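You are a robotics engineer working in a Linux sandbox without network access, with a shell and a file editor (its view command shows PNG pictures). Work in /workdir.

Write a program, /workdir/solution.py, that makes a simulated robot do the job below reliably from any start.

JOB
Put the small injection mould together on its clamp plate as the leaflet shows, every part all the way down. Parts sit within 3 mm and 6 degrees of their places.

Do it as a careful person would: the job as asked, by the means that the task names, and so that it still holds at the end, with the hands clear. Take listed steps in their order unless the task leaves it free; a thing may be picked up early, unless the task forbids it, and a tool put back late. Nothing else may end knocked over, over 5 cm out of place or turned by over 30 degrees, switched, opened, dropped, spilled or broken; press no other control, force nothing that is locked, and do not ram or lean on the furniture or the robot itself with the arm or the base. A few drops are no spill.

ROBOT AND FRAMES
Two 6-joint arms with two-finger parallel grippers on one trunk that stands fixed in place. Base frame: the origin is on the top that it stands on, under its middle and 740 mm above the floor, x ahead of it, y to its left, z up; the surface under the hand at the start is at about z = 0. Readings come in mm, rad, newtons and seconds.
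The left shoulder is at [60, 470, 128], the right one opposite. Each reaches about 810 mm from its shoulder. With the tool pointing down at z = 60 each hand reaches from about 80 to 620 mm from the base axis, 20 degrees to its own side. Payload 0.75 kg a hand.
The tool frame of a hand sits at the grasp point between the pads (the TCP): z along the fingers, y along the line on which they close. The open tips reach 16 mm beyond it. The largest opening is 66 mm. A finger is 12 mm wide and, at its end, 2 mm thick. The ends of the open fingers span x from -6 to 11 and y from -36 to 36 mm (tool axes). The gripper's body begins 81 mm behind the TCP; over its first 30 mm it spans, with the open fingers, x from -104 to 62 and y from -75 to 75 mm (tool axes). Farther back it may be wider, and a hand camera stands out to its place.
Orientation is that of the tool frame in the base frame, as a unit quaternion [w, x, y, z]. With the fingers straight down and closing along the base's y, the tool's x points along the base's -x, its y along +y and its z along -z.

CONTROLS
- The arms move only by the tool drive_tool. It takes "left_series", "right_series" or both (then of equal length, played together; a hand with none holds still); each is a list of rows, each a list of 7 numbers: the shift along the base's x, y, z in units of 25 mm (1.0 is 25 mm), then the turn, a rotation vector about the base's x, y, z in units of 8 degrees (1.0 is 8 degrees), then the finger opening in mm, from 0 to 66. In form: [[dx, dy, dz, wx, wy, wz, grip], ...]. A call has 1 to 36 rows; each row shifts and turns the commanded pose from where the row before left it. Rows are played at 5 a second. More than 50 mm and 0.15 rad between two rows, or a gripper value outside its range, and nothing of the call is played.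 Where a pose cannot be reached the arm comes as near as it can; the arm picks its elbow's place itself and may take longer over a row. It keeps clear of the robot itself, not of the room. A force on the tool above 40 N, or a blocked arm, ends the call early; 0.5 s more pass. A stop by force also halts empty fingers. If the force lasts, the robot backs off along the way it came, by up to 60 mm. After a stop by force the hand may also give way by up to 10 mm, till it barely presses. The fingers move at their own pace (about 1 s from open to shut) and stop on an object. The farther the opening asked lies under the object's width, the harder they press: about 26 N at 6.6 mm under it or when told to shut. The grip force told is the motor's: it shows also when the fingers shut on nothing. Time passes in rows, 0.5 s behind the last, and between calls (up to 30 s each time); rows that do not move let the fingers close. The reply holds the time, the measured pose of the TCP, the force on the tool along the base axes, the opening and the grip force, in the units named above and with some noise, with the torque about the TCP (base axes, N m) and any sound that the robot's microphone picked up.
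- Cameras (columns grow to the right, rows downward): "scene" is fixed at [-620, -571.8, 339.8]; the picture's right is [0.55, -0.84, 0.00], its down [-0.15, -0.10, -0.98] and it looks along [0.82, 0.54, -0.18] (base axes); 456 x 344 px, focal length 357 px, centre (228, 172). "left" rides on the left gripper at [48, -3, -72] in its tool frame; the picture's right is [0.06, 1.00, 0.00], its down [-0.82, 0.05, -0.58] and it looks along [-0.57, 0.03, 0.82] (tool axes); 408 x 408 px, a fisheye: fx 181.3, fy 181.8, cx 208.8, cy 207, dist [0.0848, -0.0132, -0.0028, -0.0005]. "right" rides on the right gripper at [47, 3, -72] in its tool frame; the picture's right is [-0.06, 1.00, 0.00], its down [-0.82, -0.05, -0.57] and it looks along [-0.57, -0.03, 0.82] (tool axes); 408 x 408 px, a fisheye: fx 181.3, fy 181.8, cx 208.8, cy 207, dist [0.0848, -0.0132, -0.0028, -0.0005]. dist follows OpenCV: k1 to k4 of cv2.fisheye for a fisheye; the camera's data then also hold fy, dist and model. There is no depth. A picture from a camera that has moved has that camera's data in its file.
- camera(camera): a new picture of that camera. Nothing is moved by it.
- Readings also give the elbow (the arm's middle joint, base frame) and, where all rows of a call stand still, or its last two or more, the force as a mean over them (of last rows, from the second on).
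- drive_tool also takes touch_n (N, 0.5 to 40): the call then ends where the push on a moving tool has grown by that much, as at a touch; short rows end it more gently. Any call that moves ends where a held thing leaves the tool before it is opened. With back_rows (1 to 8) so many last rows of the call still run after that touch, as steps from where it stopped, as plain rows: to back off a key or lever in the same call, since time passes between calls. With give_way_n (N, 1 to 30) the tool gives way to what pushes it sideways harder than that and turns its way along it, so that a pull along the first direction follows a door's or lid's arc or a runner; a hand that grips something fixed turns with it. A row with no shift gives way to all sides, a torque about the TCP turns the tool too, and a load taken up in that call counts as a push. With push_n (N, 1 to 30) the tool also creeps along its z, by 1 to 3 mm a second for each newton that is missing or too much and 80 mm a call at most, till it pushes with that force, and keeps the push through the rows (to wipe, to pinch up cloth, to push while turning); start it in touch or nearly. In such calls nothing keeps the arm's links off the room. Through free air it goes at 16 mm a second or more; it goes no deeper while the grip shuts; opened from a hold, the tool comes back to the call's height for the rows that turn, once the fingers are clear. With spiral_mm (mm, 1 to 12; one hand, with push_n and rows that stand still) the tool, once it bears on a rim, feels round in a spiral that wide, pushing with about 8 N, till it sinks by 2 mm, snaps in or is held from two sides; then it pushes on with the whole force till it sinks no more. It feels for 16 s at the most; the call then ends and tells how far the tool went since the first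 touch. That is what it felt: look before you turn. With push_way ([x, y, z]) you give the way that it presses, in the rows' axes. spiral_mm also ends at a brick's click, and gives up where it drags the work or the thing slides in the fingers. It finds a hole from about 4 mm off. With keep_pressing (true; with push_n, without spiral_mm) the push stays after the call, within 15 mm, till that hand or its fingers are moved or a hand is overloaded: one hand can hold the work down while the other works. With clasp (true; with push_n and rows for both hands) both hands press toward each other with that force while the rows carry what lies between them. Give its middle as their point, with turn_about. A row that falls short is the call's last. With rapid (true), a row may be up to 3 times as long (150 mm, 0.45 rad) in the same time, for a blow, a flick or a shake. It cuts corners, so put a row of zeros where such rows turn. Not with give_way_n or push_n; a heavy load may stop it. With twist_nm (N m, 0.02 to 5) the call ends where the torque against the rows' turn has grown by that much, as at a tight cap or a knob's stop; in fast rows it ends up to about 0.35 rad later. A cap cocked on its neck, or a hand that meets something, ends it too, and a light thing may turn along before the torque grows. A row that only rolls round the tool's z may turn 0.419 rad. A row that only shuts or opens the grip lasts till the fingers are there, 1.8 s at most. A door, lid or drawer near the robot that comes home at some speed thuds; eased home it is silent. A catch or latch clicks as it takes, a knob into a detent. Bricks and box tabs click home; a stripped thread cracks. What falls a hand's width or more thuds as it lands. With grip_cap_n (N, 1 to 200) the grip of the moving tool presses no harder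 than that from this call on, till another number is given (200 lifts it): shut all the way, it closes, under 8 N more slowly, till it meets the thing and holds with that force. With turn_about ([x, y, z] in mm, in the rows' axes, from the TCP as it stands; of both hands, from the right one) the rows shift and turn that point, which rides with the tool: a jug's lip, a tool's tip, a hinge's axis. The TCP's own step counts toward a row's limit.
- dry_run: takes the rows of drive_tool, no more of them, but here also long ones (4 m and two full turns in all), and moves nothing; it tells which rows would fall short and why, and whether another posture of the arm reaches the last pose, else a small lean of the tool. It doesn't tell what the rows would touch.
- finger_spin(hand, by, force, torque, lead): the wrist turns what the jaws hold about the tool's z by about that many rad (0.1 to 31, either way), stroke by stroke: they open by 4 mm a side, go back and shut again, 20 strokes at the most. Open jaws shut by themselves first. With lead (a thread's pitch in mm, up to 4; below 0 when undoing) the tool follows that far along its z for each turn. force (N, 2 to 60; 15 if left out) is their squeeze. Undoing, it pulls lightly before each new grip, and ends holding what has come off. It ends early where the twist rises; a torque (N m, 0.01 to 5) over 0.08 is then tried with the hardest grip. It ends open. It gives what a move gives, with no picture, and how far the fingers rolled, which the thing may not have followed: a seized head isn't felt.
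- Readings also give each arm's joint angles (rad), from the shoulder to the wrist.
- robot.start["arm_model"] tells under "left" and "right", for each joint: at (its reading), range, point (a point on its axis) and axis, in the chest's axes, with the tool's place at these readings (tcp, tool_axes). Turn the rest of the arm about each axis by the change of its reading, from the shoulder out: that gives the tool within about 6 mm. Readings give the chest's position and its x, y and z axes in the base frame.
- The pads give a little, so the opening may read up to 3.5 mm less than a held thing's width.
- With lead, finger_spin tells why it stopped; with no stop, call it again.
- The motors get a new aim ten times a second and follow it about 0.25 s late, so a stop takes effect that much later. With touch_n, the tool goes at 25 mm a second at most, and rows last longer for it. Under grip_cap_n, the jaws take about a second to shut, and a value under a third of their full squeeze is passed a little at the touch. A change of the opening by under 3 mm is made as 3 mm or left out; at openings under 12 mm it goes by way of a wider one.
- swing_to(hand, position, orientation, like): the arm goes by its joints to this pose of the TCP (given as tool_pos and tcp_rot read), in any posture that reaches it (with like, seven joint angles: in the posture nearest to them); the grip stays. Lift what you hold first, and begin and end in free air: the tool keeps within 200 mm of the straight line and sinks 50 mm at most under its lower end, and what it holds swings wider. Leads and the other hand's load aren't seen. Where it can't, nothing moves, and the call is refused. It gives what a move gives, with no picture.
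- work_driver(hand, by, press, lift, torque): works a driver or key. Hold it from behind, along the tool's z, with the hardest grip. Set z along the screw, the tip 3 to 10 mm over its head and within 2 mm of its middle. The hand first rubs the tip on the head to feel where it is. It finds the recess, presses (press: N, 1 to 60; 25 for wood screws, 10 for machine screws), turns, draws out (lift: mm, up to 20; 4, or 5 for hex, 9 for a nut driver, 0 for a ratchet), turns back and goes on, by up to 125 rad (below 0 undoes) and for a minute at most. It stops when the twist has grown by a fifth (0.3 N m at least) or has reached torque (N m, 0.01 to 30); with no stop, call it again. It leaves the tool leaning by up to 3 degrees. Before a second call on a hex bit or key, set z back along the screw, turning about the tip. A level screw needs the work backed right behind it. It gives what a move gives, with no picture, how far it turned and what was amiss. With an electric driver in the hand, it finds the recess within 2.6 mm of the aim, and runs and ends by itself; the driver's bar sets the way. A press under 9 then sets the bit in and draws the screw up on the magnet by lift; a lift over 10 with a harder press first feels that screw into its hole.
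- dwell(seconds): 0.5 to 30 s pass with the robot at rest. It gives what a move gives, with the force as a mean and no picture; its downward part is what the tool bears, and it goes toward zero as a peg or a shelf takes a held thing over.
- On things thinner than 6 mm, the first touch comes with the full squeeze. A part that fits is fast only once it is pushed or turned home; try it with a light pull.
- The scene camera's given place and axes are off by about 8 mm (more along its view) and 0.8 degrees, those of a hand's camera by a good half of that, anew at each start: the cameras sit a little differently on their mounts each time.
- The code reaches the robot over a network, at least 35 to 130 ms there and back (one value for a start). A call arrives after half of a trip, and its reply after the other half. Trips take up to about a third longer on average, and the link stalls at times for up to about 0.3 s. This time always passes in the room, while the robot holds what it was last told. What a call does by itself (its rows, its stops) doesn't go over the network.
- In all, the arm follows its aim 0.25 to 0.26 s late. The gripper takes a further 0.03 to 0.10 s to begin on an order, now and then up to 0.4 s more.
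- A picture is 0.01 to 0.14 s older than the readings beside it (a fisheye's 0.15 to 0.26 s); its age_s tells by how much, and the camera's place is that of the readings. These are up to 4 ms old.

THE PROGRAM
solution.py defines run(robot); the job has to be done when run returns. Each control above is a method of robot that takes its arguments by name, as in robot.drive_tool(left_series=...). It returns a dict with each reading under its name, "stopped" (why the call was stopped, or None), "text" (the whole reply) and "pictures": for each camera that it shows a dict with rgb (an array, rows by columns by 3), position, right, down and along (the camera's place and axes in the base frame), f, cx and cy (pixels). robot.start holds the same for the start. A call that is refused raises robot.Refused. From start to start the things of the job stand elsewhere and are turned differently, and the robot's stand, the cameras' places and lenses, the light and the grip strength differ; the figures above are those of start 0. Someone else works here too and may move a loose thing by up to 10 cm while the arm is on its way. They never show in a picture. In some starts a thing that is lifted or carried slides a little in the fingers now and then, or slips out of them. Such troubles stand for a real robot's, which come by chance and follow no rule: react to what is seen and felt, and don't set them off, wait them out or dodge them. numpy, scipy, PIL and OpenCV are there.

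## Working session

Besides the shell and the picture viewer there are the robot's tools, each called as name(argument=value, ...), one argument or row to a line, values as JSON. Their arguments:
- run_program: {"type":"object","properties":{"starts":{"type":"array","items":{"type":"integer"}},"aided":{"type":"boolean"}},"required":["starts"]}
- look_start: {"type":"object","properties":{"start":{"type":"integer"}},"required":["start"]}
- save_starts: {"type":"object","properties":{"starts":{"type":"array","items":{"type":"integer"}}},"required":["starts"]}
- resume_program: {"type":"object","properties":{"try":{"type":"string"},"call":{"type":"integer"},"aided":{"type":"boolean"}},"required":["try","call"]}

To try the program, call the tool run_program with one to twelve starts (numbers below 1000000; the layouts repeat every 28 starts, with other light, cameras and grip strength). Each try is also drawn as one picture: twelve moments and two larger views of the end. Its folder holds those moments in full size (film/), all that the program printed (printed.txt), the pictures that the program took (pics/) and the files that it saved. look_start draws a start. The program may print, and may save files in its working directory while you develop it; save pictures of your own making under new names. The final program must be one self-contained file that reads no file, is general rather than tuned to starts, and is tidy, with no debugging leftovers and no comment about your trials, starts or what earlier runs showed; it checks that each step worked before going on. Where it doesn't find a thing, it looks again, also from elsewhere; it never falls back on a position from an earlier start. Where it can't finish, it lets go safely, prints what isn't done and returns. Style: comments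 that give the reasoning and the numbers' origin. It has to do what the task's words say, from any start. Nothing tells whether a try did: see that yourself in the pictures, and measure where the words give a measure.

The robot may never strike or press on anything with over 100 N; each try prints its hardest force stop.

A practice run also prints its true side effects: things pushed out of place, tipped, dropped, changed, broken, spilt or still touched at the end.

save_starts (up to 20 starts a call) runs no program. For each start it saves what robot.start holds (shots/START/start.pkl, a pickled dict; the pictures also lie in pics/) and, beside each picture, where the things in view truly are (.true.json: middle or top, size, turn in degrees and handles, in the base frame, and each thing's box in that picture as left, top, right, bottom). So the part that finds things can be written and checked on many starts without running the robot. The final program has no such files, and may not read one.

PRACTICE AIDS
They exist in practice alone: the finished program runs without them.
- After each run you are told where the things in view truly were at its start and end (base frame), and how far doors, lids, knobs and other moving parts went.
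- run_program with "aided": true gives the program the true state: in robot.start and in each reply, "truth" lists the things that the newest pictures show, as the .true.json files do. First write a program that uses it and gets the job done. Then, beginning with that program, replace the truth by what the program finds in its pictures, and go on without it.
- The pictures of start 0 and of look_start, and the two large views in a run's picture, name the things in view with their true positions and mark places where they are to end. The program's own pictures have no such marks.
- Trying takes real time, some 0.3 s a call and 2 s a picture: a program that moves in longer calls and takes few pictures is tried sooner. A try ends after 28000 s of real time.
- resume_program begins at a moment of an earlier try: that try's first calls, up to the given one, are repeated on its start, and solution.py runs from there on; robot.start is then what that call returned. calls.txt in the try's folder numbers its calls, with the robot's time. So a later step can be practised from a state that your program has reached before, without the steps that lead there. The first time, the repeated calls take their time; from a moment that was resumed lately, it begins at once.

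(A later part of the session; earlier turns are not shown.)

```bash
cd /workdir && cat src/p3_vision.py
```

```text
# ---------------------------------------------------------------------------------------------
# Pictures
# ---------------------------------------------------------------------------------------------

STEEP = 0.69  # things are measured only within 46 degrees of straight down (its cosine)


def ramp(value, zero, one):
    return np.clip((value - zero) / (one - zero), 0, 1)


def camera_pose(data):
    u, _, v = np.linalg.svd(np.array([data["right"], data["down"], data["along"]]).T)
    return pose(u @ v, data["position"])


class Picture:
    """One picture of a hand's fisheye camera."""
    LENS = 208  # px from the centre to the rim of the lens's circle, less its blurred edge

    def __init__(self, data):
        self.rgb = data["rgb"].astype(np.float32)
        self.focal = np.array([data["f"], data["fy"]])
        self.centre = np.array([data["cx"], data["cy"]])
        self.distortion = np.r_[np.array(data["dist"])[::-1], 1]
        rows, columns = np.indices(self.rgb.shape[:2])
        self.lens = np.hypot(columns - self.centre[0], rows - self.centre[1]) < self.LENS
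        self.lens[:3] = self.lens[-3:] = self.lens[:, :3] = self.lens[:, -3:] = False
        self.free = self.lens
        self.colours = None

    def project(self, points):
        off_axis = np.hypot(points[..., 0], points[..., 1]) + 1e-9
        angle = np.arctan2(off_axis, points[..., 2])
        bent = angle * np.polyval(self.distortion, np.minimum(angle ** 2, 2.5))
        return points[..., :2] * (bent / off_axis)[..., None] * self.focal + self.centre

    def rays(self, pixels):
        m = (pixels - self.centre) / self.focal
        angle = bent = norm(m, axis=1) + 1e-9
        for _ in range(6):
            angle = bent / np.polyval(self.distortion, angle ** 2)
        return np.c_[m * (np.sin(angle) / bent)[:, None], np.cos(angle)]

    @staticmethod
    def at(image, pixels):
        """The image's values at these pixels; its border stands for all that lies outside."""
        k = np.clip(np.rint(pixels).astype(int), 0, np.array(image.shape[1::-1]) - 1)
        return image[k[..., 1], k[..., 0]]

    def mask_fingers(self, mount, gap):
        """Leave out what the fingers cover: all between their edges and the picture's rim."""
        cover = np.zeros(self.lens.shape, np.uint8)
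        corners = [(-30, 7, -70), *FINGER_INNER[::-1], *FINGER_OUTER, (24, 22, -40), (24, 70, -40),
                   (40, 70, -80), (20, 15, -90)]
        chain = np.vstack([np.linspace(a, b, 8) for a, b in zip(corners, corners[1:])])
        for side in -1, 1:
            pixels = self.project(apply(inverse(mount), on_finger(chain, gap, side)))
            cv2.fillPoly(cover, [np.rint(pixels).astype(np.int32)], 1)
        self.free = self.lens & (cv2.dilate(cover, np.ones((7, 7), np.uint8)) == 0)

    def classify(self, table):
        """How much each pixel looks like each colour, from 0 to 1. Colours are taken as log
        ratios to the table's, which cancels the camera's gain and cast. The bounds lie between
        the ratios that the parts' faces have in pictures, lit and in shade."""
        r, g, b = np.moveaxis(np.log(cv2.GaussianBlur(self.rgb, (0, 0), 0.8) + 8) - table, 2, 0)
        warm, green = r - b, g - (r + b) / 2
        neutral = ramp(warm, 0.15, 0.28) * ramp(warm, 0.85, 0.65)
        self.colours = {
            "table": ramp(np.abs(warm), 0.26, 0.14) * ramp(g, -0.95, -0.7),
            "grey": neutral * ramp(g, -1.35, -1.1),
            "white": neutral * ramp(g, -0.25, 0.0),
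            "black": ramp(g, -0.65, -0.95) * ramp(np.abs(warm - 0.25), 0.5, 0.3),
            "blue": ramp(warm, -0.2, -0.4),
            "red": ramp(warm, 0.7, 1.0) * ramp(green, -0.25, -0.4),
            "yellow": ramp(warm, 0.8, 1.1) * ramp(green, 0.05, 0.2),
            "copper": ramp(warm, 0.5, 0.75) * ramp(np.abs(green + 0.08), 0.3, 0.18)}

    def table_colour(self, camera):
        """The log colour of the table, which fills most of the ground between the arms."""
        ground = grid(range(40, 240, 5), range(-380, 380, 5), [0])
        pixels = self.project(apply(inverse(camera), ground))
        logs = np.log(self.at(self.rgb, pixels)[self.at(self.free, pixels)] + 8)
        bluish = logs[:, 2] - logs[:, 0]
        return np.median(logs[np.abs(bluish - np.percentile(bluish, 70)) < 0.06], axis=0)

    def patch(self, colour, camera, height):
        """The points at this height that show the colour, as far as they are seen from above."""
        pixels = np.argwhere((self.colours[colour] > 0.5) & self.free)[:, ::-1]
        rays = self.rays(pixels) @ camera[:3, :3].T
        rays = rays[rays[:, 2] < -STEEP]
        return camera[:3, 3] + rays * (height - camera[2, 3]) / rays[:, 2:]

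    def find_edges(self, pixels, normals, reach):
        """The strongest edge within reach of each pixel, nearer ones preferred: how far along
        the normal it lies, its strength, and whether the picture gets lighter across it."""
        steps = np.arange(-reach - 1, reach + 1.25, 0.5)
        profile = 0
        for aside in -1, 0, 1:
            middle = pixels + aside * normals[:, ::-1] * (-1, 1)
            m = (middle[:, None] + steps[:, None] * normals[:, None]).astype(np.float32)
            profile = profile + cv2.remap(self.rgb, m[..., 0], m[..., 1], cv2.INTER_CUBIC) / 3
        change, steps = profile[:, 2:] - profile[:, :-2], steps[1:-1]
        slope = norm(change, axis=2)
        peak = (slope[:, 1:-1] >= slope[:, 2:]) & (slope[:, 1:-1] > slope[:, :-2])
        score = (slope * np.exp(-0.85 * (steps / reach) ** 2))[:, 1:-1] * peak
        i, k = np.arange(len(pixels)), score.argmax(1) + 1
        before, top, after = slope[i, k - 1], slope[i, k], slope[i, k + 1]
        vertex = 0.25 * (before - after) / np.minimum(before - 2 * top + after, -1e-6)
        found = peak[i, k - 1]
        return (steps[k] + vertex) * found, top * found, np.sign(change[i, k].sum(1))


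def search(picture, camera, shape, floor=0.0):
    """Where the shape may stand upright at that height: (score, pose), the best first.
    A place scores by the shape's colour inside its silhouette and the table's around it."""
    length, width, height = shape.outline
    colour, eye = picture.colours[shape.colour], camera[:3, 3]
    if shape.round:
        a = np.arange(16) * np.pi / 8
        normals = np.c_[np.cos(a), np.sin(a)]
        border = normals * length / 2
        hollow = shape.part in (RING, BUSH)
        inner = np.vstack([border * k for k in ((0.65, 0.85) if hollow else (0.4, 0.75))])
    else:
        u, v = np.linspace(-0.42, 0.42, 7) * length, np.linspace(-0.38, 0.38, 5) * width
        border = np.array([(x, s * width / 2) for s in (-1, 1) for x in u]
                          + [(s * length / 2, y) for s in (-1, 1) for y in v])
        normals = np.repeat([(0, -1), (0, 1), (-1, 0), (1, 0)], (7, 7, 5, 5), axis=0)
        inner = grid(u, v)

    def score(places, margin):
        c, s = np.cos(places[:, 2:]), np.sin(places[:, 2:])

        def turned(p):
            return np.stack([c * p[:, 0] - s * p[:, 1], s * p[:, 0] + c * p[:, 1]], -1)

        def mean(image, xy, z):
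            points = np.dstack([xy, floor + z + 0 * xy[..., 0]])
            pixels = picture.project(apply(inverse(camera), points))
            seen = picture.at(picture.free, pixels)
            # What can't be seen counts a little against a place.
            return (picture.at(image, pixels) * seen).sum(1) / (seen.sum(1) + 0.3 * (~seen).sum(1))

        middle, out = places[:, None, :2], turned(normals)
        edge = middle + turned(border)
        # The silhouette runs along the foot of the sides that face the camera, else along the top.
        level = np.where(((eye[:2] - edge) * out).sum(2) > 0, shape.foot, height)
        inside = (mean(colour, middle + turned(inner), height)
                  + mean(colour, edge - margin * out, level)) / 2
        around = mean((picture.colours["table"] + 1 - colour) / 2, edge + (margin + 1) * out, level)
        return inside * around ** 2

    seeds = picture.patch(shape.colour, camera, floor + height)[:, :2]
    if shape is RING:
        seeds = np.vstack([seeds + (20, 0), seeds - (0, 20)])  # its middle is 20 mm off its wall
    cell = min(12, width / 4, length / 4)
    seeds = np.unique(np.rint(seeds / cell), axis=0) * cell
    seeds = seeds[on_table(seeds)]
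    yaws = [0.0] if shape.round else np.arange(18) * 10 * DEG
    places = np.array([(x, y, yaw) for x, y in seeds for yaw in yaws]).reshape(-1, 3)
    if not len(places):
        return []
    scores = np.concatenate([score(p, 0.7 * cell)
                             for p in np.array_split(places, len(places) // 2000 + 1)])
    moves = grid((0, -1, 1), (0, -1, 1), (0, -1, 1)[:len(yaws)])
    found = []
    while len(found) < 4 and scores.max() > 0.1:
        best = places[scores.argmax()]
        scores[norm(places[:, :2] - best[:2], axis=1) < 0.75 * min(length, width)] = 0
        for size in 0.7, 0.5, 0.35, 0.25, 0.15, 0.1:
            near = best + moves * size * (cell, cell, 10 * DEG)
            weights = np.exp(40 * score(near, max(2, size * cell)))
            best = weights @ near / weights.sum()
        found.append((score(best[None], 3)[0], flat(*best, floor)))
    return sorted(found, key=lambda f: -f[0])


def gleams(rest, eye, rays):
    """Which of the rays that meet the bush it mirrors upward. The others show the table."""
    eye, rays = apply(inverse(rest), eye), 999 * rays @ rest[:3, :3]
    points = eye + BUSH.entry(eye, eye + rays, 0.01)[:, None] * rays
    on_face = np.abs(points[:, 2:] - (1.5, 22, 34.5, 36)).min(1, keepdims=True) < 0.02
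    normals = np.where(on_face, Z, points * (1, 1, 0) / norm(points[:, :2], axis=1)[:, None])
    return (rays - 2 * (rays * normals).sum(1)[:, None] * normals) @ rest[2, :3] > 0


def overlap(picture, shape, place):
    """How well the silhouette of a shape, at this place in the camera's frame, and the patch of
    its colour there cover each other: what they have in common over what either has."""
    eye = inverse(place)[:3, 3]
    outline = np.rint(picture.project(apply(place, shape.edges(eye, 3.0)[0]))).astype(np.int32)
    around = cv2.fillConvexPoly(np.zeros(picture.free.shape, np.uint8), cv2.convexHull(outline), 1)
    around = picture.free & (cv2.dilate(around, np.ones((11, 11), np.uint8)) > 0)
    rays = picture.rays(np.argwhere(around)[:, ::-1]) @ place[:3, :3]
    inside = shape.hides(eye, eye + 999 * rays, 0)
    if shape in POSTURES[BUSH][1:]:
        inside[inside] = gleams(shape.rest, eye, rays[inside])
    colour = picture.colours[shape.colour][around]
    return np.minimum(inside, colour).sum() / (np.maximum(inside, colour).sum() + 1)


def by_silhouette(picture, camera, shape, place):
    """A place from the search, turned and moved until the shape covers its colour best."""
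    steps = grid(*[(0, -1, 1)] * 3) * (1, 1, 4 * DEG)
    for moves in grid(*[(0, -4, 4)] * 2, np.arange(12) * 30 * DEG), 3 * steps, 2 * steps, steps:
        place = max((place @ flat(*move) for move in moves),
                    key=lambda there: overlap(picture, shape, inverse(camera) @ there))
    return place


def on_table(xy):
    """Within an arm's reach of the middle, and off the post and the arms' feet."""
    feet = norm(np.c_[xy[:, 0] - 60, np.abs(xy[:, 1]) - 470], axis=1)
    return ((xy[:, 0] > -220) & (xy[:, 0] < 480) & (np.abs(xy[:, 1]) < 560)
            & (norm(xy, axis=1) > 50) & (feet > 85))


def in_view(picture, shape, place, others):
    """The edge points that nothing hides of a shape at this place in the camera's frame: the
    points, their pixels and normals in the picture, whether they belong to the main body, and
    which share they are of what would show with nothing in the way."""
    eye = inverse(place)[:3, 3]
    points, directions, main = shape.edges(eye, min(max(1.0, norm(eye) / 70), shape.radius / 4))
    ahead = apply(place, points)
    pixels = picture.project(ahead)
    along = picture.project(ahead + 0.1 * directions @ place[:3, :3].T) - pixels
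    length = norm(along, axis=1) + 1e-9
    normals = along[:, ::-1] * (-1, 1) / length[:, None]
    # An edge that points at the camera has no usable direction.
    front = length > 0.025 * picture.focal[0] / norm(ahead, axis=1)
    if isinstance(shape, Fingers):
        keep = front & picture.at(picture.lens, pixels)
        return points[keep], pixels[keep], normals[keep], main[keep], keep.mean()
    front &= ~shape.hides(eye, points, -0.15)
    keep = front & picture.at(picture.free, pixels)
    for other, camera, grown in others:
        keep &= ~other.hides(camera[:3, 3], apply(camera, ahead), grown)
    share = (keep & main).sum() / max(1, (front & main).sum())
    points, pixels, normals, main = points[keep], pixels[keep], normals[keep], main[keep]
    # Blur merges edges that run within 3.5 px of each other: only a silhouette counts there.
    apart = pixels[None] - pixels[:, None]
    across = np.abs((apart * normals[:, None]).sum(2))
    crowded = ((across > 0.2) & (across < 3.5) & (np.abs(normals @ normals.T) > 0.9)
               & ((apart ** 2).sum(2) - across ** 2 < 2.0) & (main[None] >= main[:, None]))
    beside = [shape.hides(eye, eye + 999 * picture.rays(pixels + s * normals) @ place[:3, :3], 0)
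              for s in (-0.5, 0.5)]
    keep = ~crowded.any(1) | (beside[0] != beside[1])
    return points[keep], pixels[keep], normals[keep], main[keep], share


class Fit:
    """A shape's pose in the camera's frame, drawn onto the picture's edges from a first guess.

    info, pull: the Gauss-Newton terms of the edges alone, for a twist of the fitted pose.
    seen: how many edge points lie in view, share: which part of the outline that is.
    matched: the part of them that has an edge, support: the same for the main edges, in the
    direction of motion where it is least.
    """

    def __init__(self, picture, shape, guess, expected, covariance, others, reaches):
        self.pose, self.seen, self.share, self.matched, self.support = guess, 0, 0.0, 0.0, 0.0
        # Blur makes dark areas a fraction of a pixel smaller; that is the seventh unknown.
        prior = np.zeros((7, 7))
        prior[:6, :6], prior[6, 6] = np.linalg.inv(covariance), 1 / 0.25 ** 2
        for reach in reaches:
            points, pixels, normals, main, self.share = in_view(picture, shape, self.pose, others)
            self.seen = len(points)
            if self.seen < 12:
                return
            offset, strength, lighter = picture.find_edges(pixels, normals, reach)
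            ahead = apply(self.pose, points)
            moved = [picture.project(ahead + 0.01 * axis) for axis in self.pose[:3, :3].T]
            slide = np.stack([((m - pixels) * normals).sum(1) / 0.01 for m in moved], axis=1)
            rows = np.c_[slide, np.cross(points, slide), lighter]
            # Edges scatter by 0.3 px, and neighbours err alike: one in eight is independent.
            clear = ramp(strength, 4, 14) * np.where(main, 1, 0.5) / 8 / 0.3 ** 2
            astray, step = np.r_[to_twist(inverse(expected) @ self.pose), 0], np.zeros(7)
            for scale in reach / np.array([2, 3, 4, 4]):
                weight = clear / (1 + ((offset - rows @ step) / scale) ** 2) ** 2
                info, pull = rows.T @ (rows * weight[:, None]), rows.T @ (weight * offset)
                step = np.linalg.solve(info + prior, pull - prior @ astray)
            self.pose = self.pose @ from_twist(step[:6])
        blur = info[:6, 6] / (info[6, 6] + prior[6, 6])
        self.info = info[:6, :6] - np.outer(blur, info[6, :6])
        self.pull = pull[:6] - blur * pull[6] - self.info @ step[:6]
        hit = (np.abs(offset - rows @ step) < 0.9) & (strength > 6)
        self.matched = hit.mean()
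        planar = rows[:, [0, 1] if shape.round else [0, 1, 5]] * np.where(main, 1, 0.4)[:, None]
        whole = planar.T @ planar
        whole += 0.01 * np.diag(np.diag(whole) + 1e-6)
        self.support = np.linalg.eigvals(
            np.linalg.solve(whole, planar[hit].T @ planar[hit])).real.min()
```

```bash
cd /workdir && cat src/p4_world.py
```

```text
# ---------------------------------------------------------------------------------------------
# What is known: one Kalman filter over the poses of all things and the errors of both arms
# ---------------------------------------------------------------------------------------------

ON_TABLE = spread(0.0, 0.15, 0.001, 0.0)  # how exactly a thing lies flat on what bears it
ANYWHERE = spread(40.0, 0.0, 0.0, 0.5)
ASKEW = spread(0.0, 3.0, 0.08, 0.0)  # what has fallen may lean on something


class Body:
    """A pose in the frame of a parent: a body, a hand, or the table if there is none."""

    def __init__(self, world, shape, local=None, parent=None, covariance=np.zeros((6, 6))):
        self.world, self.shape, self.slot = world, shape, world.enrol(self, 6)
        self.put(local, parent, covariance)
        self.lost, self.fallen, self.missed, self.support = local is None, False, False, 0.0

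    def put(self, local, parent, covariance):
        self.local, self.parent, self.lost = local, parent, False
        self.world.covariance[self.slot] = self.world.covariance[:, self.slot] = 0
        self.loosen(covariance)

    def drop(self, near):
        """Note that the body has fallen, and is to be sought near this pose."""
        self.shape = self.shape.part
        self.put(flat(*near[:2, 3], 0), None, ON_TABLE)
        self.lost = self.fallen = True

    def loosen(self, covariance):
        self.world.covariance[self.slot, self.slot] += covariance

    def known(self):
        return self.local is not None and (not isinstance(self.parent, Body) or self.parent.known())

    def pose(self):
        return self.parent.pose() @ self.local if self.parent else self.local

    def motion(self):
        """How the body moves, as a twist in the base frame, with each of the filter's states."""
        m = self.parent.motion() if self.parent else np.zeros((6, len(self.world.covariance)))
        m[:, self.slot] = adjoint(self.pose())
        return m

    def correct(self, change):
        if self.local is not None:
            self.local = self.local @ from_twist(change)


class Hand:
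    """Where a hand truly is. Each joint is off its reading by a fixed angle and by a small
    one that changes with posture and load, which add up to the 2 to 6 degrees that are given
    for the fingertips. The camera sits about 5 mm and half a degree off its nominal mount."""
    FIXED, VARYING = np.array([1.3, 1.2, 1.2, 2.5, 2.5, 2.5]) * DEG, 0.005

    def __init__(self, world, name, q, camera):
        self.world, self.name, self.q = world, name, q
        self.slot, self.errors, self.q_seen = world.enrol(self, 12), np.zeros(12), q
        world.covariance[self.slot, self.slot] = np.diag(np.r_[self.FIXED, [self.VARYING] * 6] ** 2)
        self.nominal_mount = inverse(forward(name, q)[0]) @ camera
        self.camera = Body(world, None, self.nominal_mount, self, spread(3.5, 5.5, 0.008, 0.008))
        self.fingers = Body(world, None, np.eye(4), self)
        self.table = self.picture = None

    def load(self):
        return next((b for b in self.world.bodies if b.parent is self), None)

    def offset(self):
        return self.errors[:6] + self.errors[6:]

    def pose(self, q=None):
        return forward(self.name, (self.q if q is None else q) + self.offset())[0]

    def joints_for(self, tool):
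        """The readings at which the tool truly has this pose; None beyond reach."""
        q = backward(self.name, tool)
        return None if q is None else q - self.offset()

    def motion(self):
        m = np.zeros((6, len(self.world.covariance)))
        m[:, self.slot] = np.tile(forward(self.name, self.q + self.offset())[1], 2)
        return m

    def correct(self, change):
        self.errors += change

    def loosen(self):
        slot = slice(self.slot.start, self.slot.start + 6)
        self.world.covariance[slot, slot] += np.diag(self.FIXED / 2) ** 2

    def forget(self, kept):
        """Let the varying errors fade: kept is their correlation with what they were."""
        slot = slice(self.slot.start + 6, self.slot.stop)
        self.errors[6:] *= kept
        self.world.covariance[slot] *= kept
        self.world.covariance[:, slot] *= kept
        self.world.covariance[slot, slot] += np.eye(6) * self.VARYING ** 2 * (1 - kept ** 2)


class World:
    """The filter's states are a twist for each body and the joints' errors of each hand.
    A fit counts if over half of its edges show (its support) and it lies within 4.5 standard
    deviations of what was expected (its surprise), as 99.7 % of true ones do in six dimensions."""

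    def __init__(self):
        self.covariance, self.members = np.zeros((0, 0)), []
        self.mould, self.block = Body(self, Mould()), Body(self, BLOCK)
        loose = [Body(self, shape)
                 for shape in (CORE, CAVITY, EJECTOR, RING, SPACER, SPACER, INSERT, INSERT)]
        pocketed = [Body(self, shape, place, self.block, spread(0.6, 0.2, 0.02, 0.01))
                    for shape, places in POCKETS.items() for place in places]
        self.bodies = [self.mould, self.block] + loose + pocketed

    def enrol(self, member, size):
        start = len(self.covariance)
        self.covariance = np.pad(self.covariance, (0, size))
        self.members.append(member)
        return slice(start, start + size)

    def relative(self, hand, body):
        """The body's pose in the camera's frame, and how its twist follows the states."""
        t = body.pose()
        return (inverse(hand.camera.pose()) @ t,
                adjoint(inverse(t)) @ (body.motion() - hand.camera.motion()))

    def doubt(self, hand, body, axes=2):
        """By how many mm the body may be off its expected place in the camera's frame."""
        rows = self.relative(hand, body)[1][:axes]
        return np.sqrt(np.trace(rows @ self.covariance @ rows.T))

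    def update(self, hand, body, fit):
        """An iterated Kalman update with a fitted pose. That is trusted to 0.1 mm at best, and
        less where edges are missing, since the rest may then be the wrong ones."""
        floor = spread(0.1, 0.15, 0.0012, 0.001) * (1 + 8 * ramp(fit.support, 0.9, 0.4)) ** 2
        if body.shape in (SPRING, INSERT):
            # The smallest parts show where their top is, but their tilt only to a few degrees.
            top = adjoint(shift(z=body.shape.height))
            floor += top @ spread(0, 0, 4 * DEG, 0) @ top.T
        soften = np.linalg.inv(np.eye(6) + fit.info @ floor)
        info, pull, total = soften @ fit.info, soften @ fit.pull, np.zeros(len(self.covariance))
        for _ in range(3):
            expected, rows = self.relative(hand, body)
            cross = self.covariance @ rows.T
            gain = cross @ np.linalg.inv(np.eye(6) + info @ rows @ cross)
            astray = to_twist(inverse(expected) @ fit.pose) + rows @ total
            change = gain @ (info @ astray + pull) - total
            for member in self.members:
                member.correct(change[member.slot])
            total += change
        self.covariance -= gain @ info @ cross.T
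        self.covariance = (self.covariance + self.covariance.T) / 2
        body.lost, body.support = False, fit.support

    def fit(self, hand, picture, body, slack=0.0, guess=None, reach=None):
        """Fit a body's edges, from its expected pose or a guess; slack widens the prior.
        The fit's surprise is its distance from the expected pose in standard deviations."""
        expected, rows = self.relative(hand, body)
        covariance = rows @ self.covariance @ rows.T + spread(0.3, 0.3, 0.004, 0.004)
        if reach is None:
            doubt = np.sqrt(np.trace(covariance[:3, :3])) * picture.focal[0] / norm(expected[:3, 3])
            reach = min(14, 2.5 + 1.5 * doubt)
        reaches = [r for r in (14, 10, 7, 5, 3.5) if r < reach] + [2.5, 2.0]
        fit = Fit(picture, body.shape, expected if guess is None else guess, expected,
                  4 * covariance + slack, self.in_front(hand, body), [reach] + reaches)
        astray = to_twist(inverse(expected) @ fit.pose)
        if body.shape.round:
            astray[5] = 0
        fit.surprise = np.sqrt(astray @ np.linalg.solve(covariance, astray))
        return fit

    def fit_widely(self, hand, picture, body, tries, slack=0.0, guess=None):
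        """The best supported of many fits that begin at poses drawn from what is to be expected.
        A guess from the colour search fixes the bearing and the yaw, but not distance and tilt."""
        expected, rows = self.relative(hand, body)
        doubt = rows @ self.covariance @ rows.T + slack
        if guess is None:
            best, guess = self.fit(hand, picture, body, slack), expected
        else:
            best, ray = self.fit(hand, picture, body, slack, guess, 4), inverse(guess)[:3, 3]
            info = np.diag([0, 0, 0, 0, 0, 1 / 0.02 ** 2])
            info[:3, :3] = (np.eye(3) - np.outer(ray, ray) / (ray @ ray)) / 1.5 ** 2
            doubt = np.linalg.solve(np.eye(6) + doubt @ info, doubt)
        if best.seen < 12 and not np.any(slack):
            return best
        # The direction of the greatest doubt is stepped through evenly, the others are drawn.
        draws = np.random.default_rng(0).normal(size=(tries, 6))
        draws[:, -1] = sorted(np.linspace(-1, 1, tries) * tries ** 0.2, key=abs)
        variances, axes = np.linalg.eigh(doubt)
        for x in draws * np.sqrt(np.abs(variances)) @ axes.T:
            if best.support > 0.92:
                break
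            fit = self.fit(hand, picture, body, slack, guess @ from_twist(1.3 * x), 4)
            best = max(best, fit, key=lambda f: f.support * f.seen ** 0.25)
        return best

    def in_front(self, hand, body):
        """What may hide a body: each shape, the camera in its frame, and a margin."""
        camera, others = hand.camera.pose(), []

        def cone(b):
            ray = apply(b.pose(), Z * b.shape.height / 2) - camera[:3, 3]
            size = np.hypot(b.shape.radius, b.shape.height / 2)
            return ray / norm(ray), np.arcsin(min(1, size / norm(ray)))

        for b in self.bodies if body in self.bodies else ():
            if b is not body and b.known() and not b.lost:
                (ray, angle), (other_ray, other_angle) = cone(body), cone(b)
                if ray @ other_ray > np.cos(angle + other_angle):
                    margin = 0.4 if b is body.parent else 1.0
                    others.append((b.shape, inverse(b.pose()) @ camera, margin))
        return others

    def share_from(self, hand, q, body):
        """How much of a body's outline the hand's camera would see from these joints."""
        kept, hand.q = hand.q, q
        hand.picture.mask_fingers(hand.camera.local, hand.gap)
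        place, others = self.relative(hand, body)[0], self.in_front(hand, body)
        hand.q = kept
        return in_view(hand.picture, body.shape, place, others)[4]

    def see(self, hand, data, gap):
        """Take in a picture. Returns the bodies that it confirms."""
        picture = hand.picture = Picture(data)
        q = backward(hand.name, camera_pose(data) @ inverse(hand.nominal_mount))
        hand.q = q + np.rint((hand.q - q) / (2 * np.pi)) * 2 * np.pi
        # The arm sags alike at any angle of the waist, and nearly so at any of the last joint.
        hand.forget(np.exp(-norm((hand.q - hand.q_seen) * (0.5, 1.5, 1.5, 1, 1, 0.3)) ** 2 - 0.005))
        hand.q_seen = hand.q
        if not hand.load() and gap > OPEN - 2:
            self.see_fingers(hand, picture, gap)
        picture.mask_fingers(hand.camera.local, gap)
        if hand.table is None:
            hand.table = picture.table_colour(hand.camera.pose())
        picture.classify(hand.table)
        seen = []
        # The big things come first: they settle where the camera is, so that small ones, which
        # have twins, are not mistaken for each other.
        for body in sorted(self.bodies, key=lambda b: (b.parent is not hand, -b.shape.radius)):
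            if body.fallen and body.lost:
                continue
            if body.known() and self.doubt(hand, body) > 8 > body.shape.radius - 30:
                continue
            if body.known() and self.follow(hand, picture, body):
                seen.append(body)
            elif body.lost and body.parent is None and self.discover(hand, picture, body, seen):
                seen.append(body)
        fallen = [body for body in self.bodies if body.fallen and body.lost]
        return seen + [body for body in fallen if self.recover(hand, picture, body)]

    def see_fingers(self, hand, picture, gap):
        """Settle how the camera sits on the hand. That doesn't change, so one clear view does."""
        if hand.fingers.shape is None:
            hand.fingers.shape = Fingers(gap)
            fit = max((self.fit(hand, picture, hand.fingers, guess=guess, reach=3.5)
                       for guess in hand.fingers.shape.guesses(picture, hand.nominal_mount)),
                      key=lambda f: f.support)
            if fit.support > 0.84:
                self.update(hand, hand.fingers, fit)
            else:
                hand.fingers.shape = None

    def follow(self, hand, picture, body):
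        """Confirm a body where it is expected; if it should show well but doesn't, it is lost."""
        if isinstance(body.parent, Hand) and body.parent is not hand:
            return False
        ray = body.pose()[:3, 3] - hand.camera.pose()[:3, 3]
        if body.parent is not hand and -ray[2] < STEEP * norm(ray):
            return False
        fit = self.fit_widely(hand, picture, body, 6 if self.doubt(hand, body, 3) < 4 else 40)
        if fit.seen < (16 if fit.share > 0.25 else 70):
            return False
        # An empty pocket has some of the edges of the part that belongs in it, but not its colour.
        if isinstance(body.parent, Body) and overlap(picture, body.shape, fit.pose) < 0.35:
            return False
        if fit.support > 0.8 and 4.5 < fit.surprise < 9:
            # This is the thing all right, so it was nudged or the arm sags more than thought.
            body.loosen(spread(1.0, 0.3, 0.003, 0.015))
            hand.forget(0.5)
            fit = self.fit(hand, picture, body, guess=fit.pose, reach=2.5)
        if fit.support > 0.5 and fit.surprise < (6 if fit.support > 0.8 else 4.5):
            self.update(hand, body, fit)
            return True
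        if fit.share > 0.6 and body.parent is None:
            body.lost = True
        return False

    def discover(self, hand, picture, body, seen):
        """Search the picture for a thing that stands on the table, not yet seen or moved."""
        camera = hand.camera.pose()
        taken = [b for b in self.bodies
                 if b.known() and body not in (b, b.parent) and b.parent is not hand
                 and (b in seen or b.shape.part is body.shape and not b.lost)]
        if body is self.mould:
            # The mould is known by any of its plates. Those on top have no table round them.
            places = [place @ shift(*-at)
                      for plate, at in body.shape.parts[::-1] if plate.radius > 50
                      for score, place in search(picture, camera, plate, at[2])
                      if score > (0.15 if at[2] else 0.5)]
        else:
            places = [place for score, place in search(picture, camera, body.shape) if score > 0.5]
        for place in places:
            if any(norm(place[:2, 3] - b.pose()[:2, 3]) < (20 if b in seen else 35) for b in taken):
                continue
            before, other_way = body.local, place @ flat(0, 0, np.pi)
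            if before is not None and abs(wrap(yaw_of(place) - yaw_of(before))) > np.pi / 2:
                place = other_way
            elif before is None and body is self.block:
                # The springs tell the block's two ends apart.
                springs = picture.patch("blue", inverse(place) @ camera, 38)[:, :2]
                springs = springs[(np.abs(springs) < (62, 16)).all(1)]
                if len(springs) < 10:
                    continue
                place = place if springs[:, 0].mean() < 0 else other_way
            guess = inverse(camera) @ place
            if before is not None and norm(place[:2, 3] - before[:2, 3]) < 50:
                fit = self.fit_widely(hand, picture, body, 16, guess=guess)
                if fit.support > 0.55 and fit.surprise < 4.5:
                    self.update(hand, body, fit)
                    return True
            body.put(place, None, ON_TABLE + ANYWHERE)
            fit = self.fit_widely(hand, picture, body, 16, guess=guess)
            if fit.support > 0.85 and fit.surprise > 4.5 and body.shape.radius > 50:
                # A plate that fits this well does lie flat: it is the hand that was misjudged.
                hand.loosen()
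                fit = self.fit(hand, picture, body, guess=fit.pose, reach=2.5)
            if fit.support > 0.55 and fit.share > 0.6 and fit.surprise < 4.5:
                self.update(hand, body, fit)
                return True
            body.put(before, None, ON_TABLE + spread(2, 0, 0, 0.03))
            body.lost = True
        return False

    def resting_places(self, picture, camera, body):
        """The shapes and poses that a fallen part may have: it may hang on its pins, stand in its
        pocket, or lie any way up on the table or on a plate."""
        part, mould = body.shape.part, self.mould
        things = [(s, mould.pose() @ shift(*at)) for s, at in mould.shape.parts]
        things += [(b.shape, b.pose()) for b in self.bodies[1:] if b.known() and not b.lost]
        tops = [(round(at[2, 3] + s.box[2]), s.box[:2], inverse(at)) for s, at in things if s.box]

        def floor_under(place):
            return max([z for z, size, into in tops if np.all(2 * abs(into @ place)[:2, 3] < size)],
                       default=0)

        due, x, seat, meets = STEPS[len(mould.shape.parts) - 1]
        heights = np.arange(seat, meets, 8) if due is part else ()
        places = [(part, mould.pose() @ shift(x, 0, z)) for z in heights]
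        places += [(part, at @ pocket)
                   for s, at in things if s is BLOCK for pocket in POCKETS.get(part, ())]
        if abs(floor_under(body.local) - body.local[2, 3]) < 8:
            places.append((body.shape, body.local))
        for shape, floor in itertools.product(POSTURES[part], {0, *(top[0] for top in tops)}):
            for score, place in search(picture, camera, shape, floor):
                if score > (0.1 if floor else 0.25) and floor_under(place) == floor:
                    if part.round and not shape.round:
                        place = by_silhouette(picture, camera, shape, place)
                    places.append((shape, place))
                    if shape is not part:
                        places.append((shape, place @ flat(0, 0, np.pi)))
        twins = [at for s, at in things if s.part is part]
        return [(shape, place) for shape, place in places
                if all(norm((place - at)[:3, 3]) >= 14 for at in twins)]

    def recover(self, hand, picture, body):
        """Search the picture for a part that has fallen. Of all the ways that it may lie, the one
        is taken that best explains both the edges and the colours."""
        camera, part, before, options = hand.camera.pose(), body.shape.part, body.local, []
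        for shape, place in self.resting_places(picture, camera, body):
            body.shape = shape
            body.put(place, None, ASKEW + ANYWHERE)
            fit = self.fit_widely(hand, picture, body, 8, guess=inverse(camera) @ place)
            if fit.support > 0.5 and fit.share > 0.5 and fit.seen > 20 and fit.surprise < 4.5:
                # The ejector plate's pins are a good part of its silhouette, but are not red.
                covered = overlap(picture, shape, fit.pose) * (1.4 if part is EJECTOR else 1)
                note("    candidate", (TIPPED.index(shape) if shape in TIPPED else -1), place[:3, 3], yaw_of(place) / DEG, fit.support, fit.matched, covered, fit.seen, fit.share, fit.surprise)
                quality = (fit.support + 2 * fit.matched + 2 * covered) / 5 - fit.surprise / 70
                # Both faces of a plate have one outline: that which explains more edges is meant.
                rank = quality + (0.15 * np.log(fit.seen) if part.radius > 50 else 0)
                if covered > 0.3:
                    options.append((rank, quality, shape, place, fit))
        _, quality, *best = max(options, key=lambda option: option[0], default=(0, 0))
        if quality < 0.66:
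            body.drop(before)
            return False
        body.shape, place, fit = best
        body.put(place, None, ASKEW + ANYWHERE)
        self.update(hand, body, fit)
        return True
```

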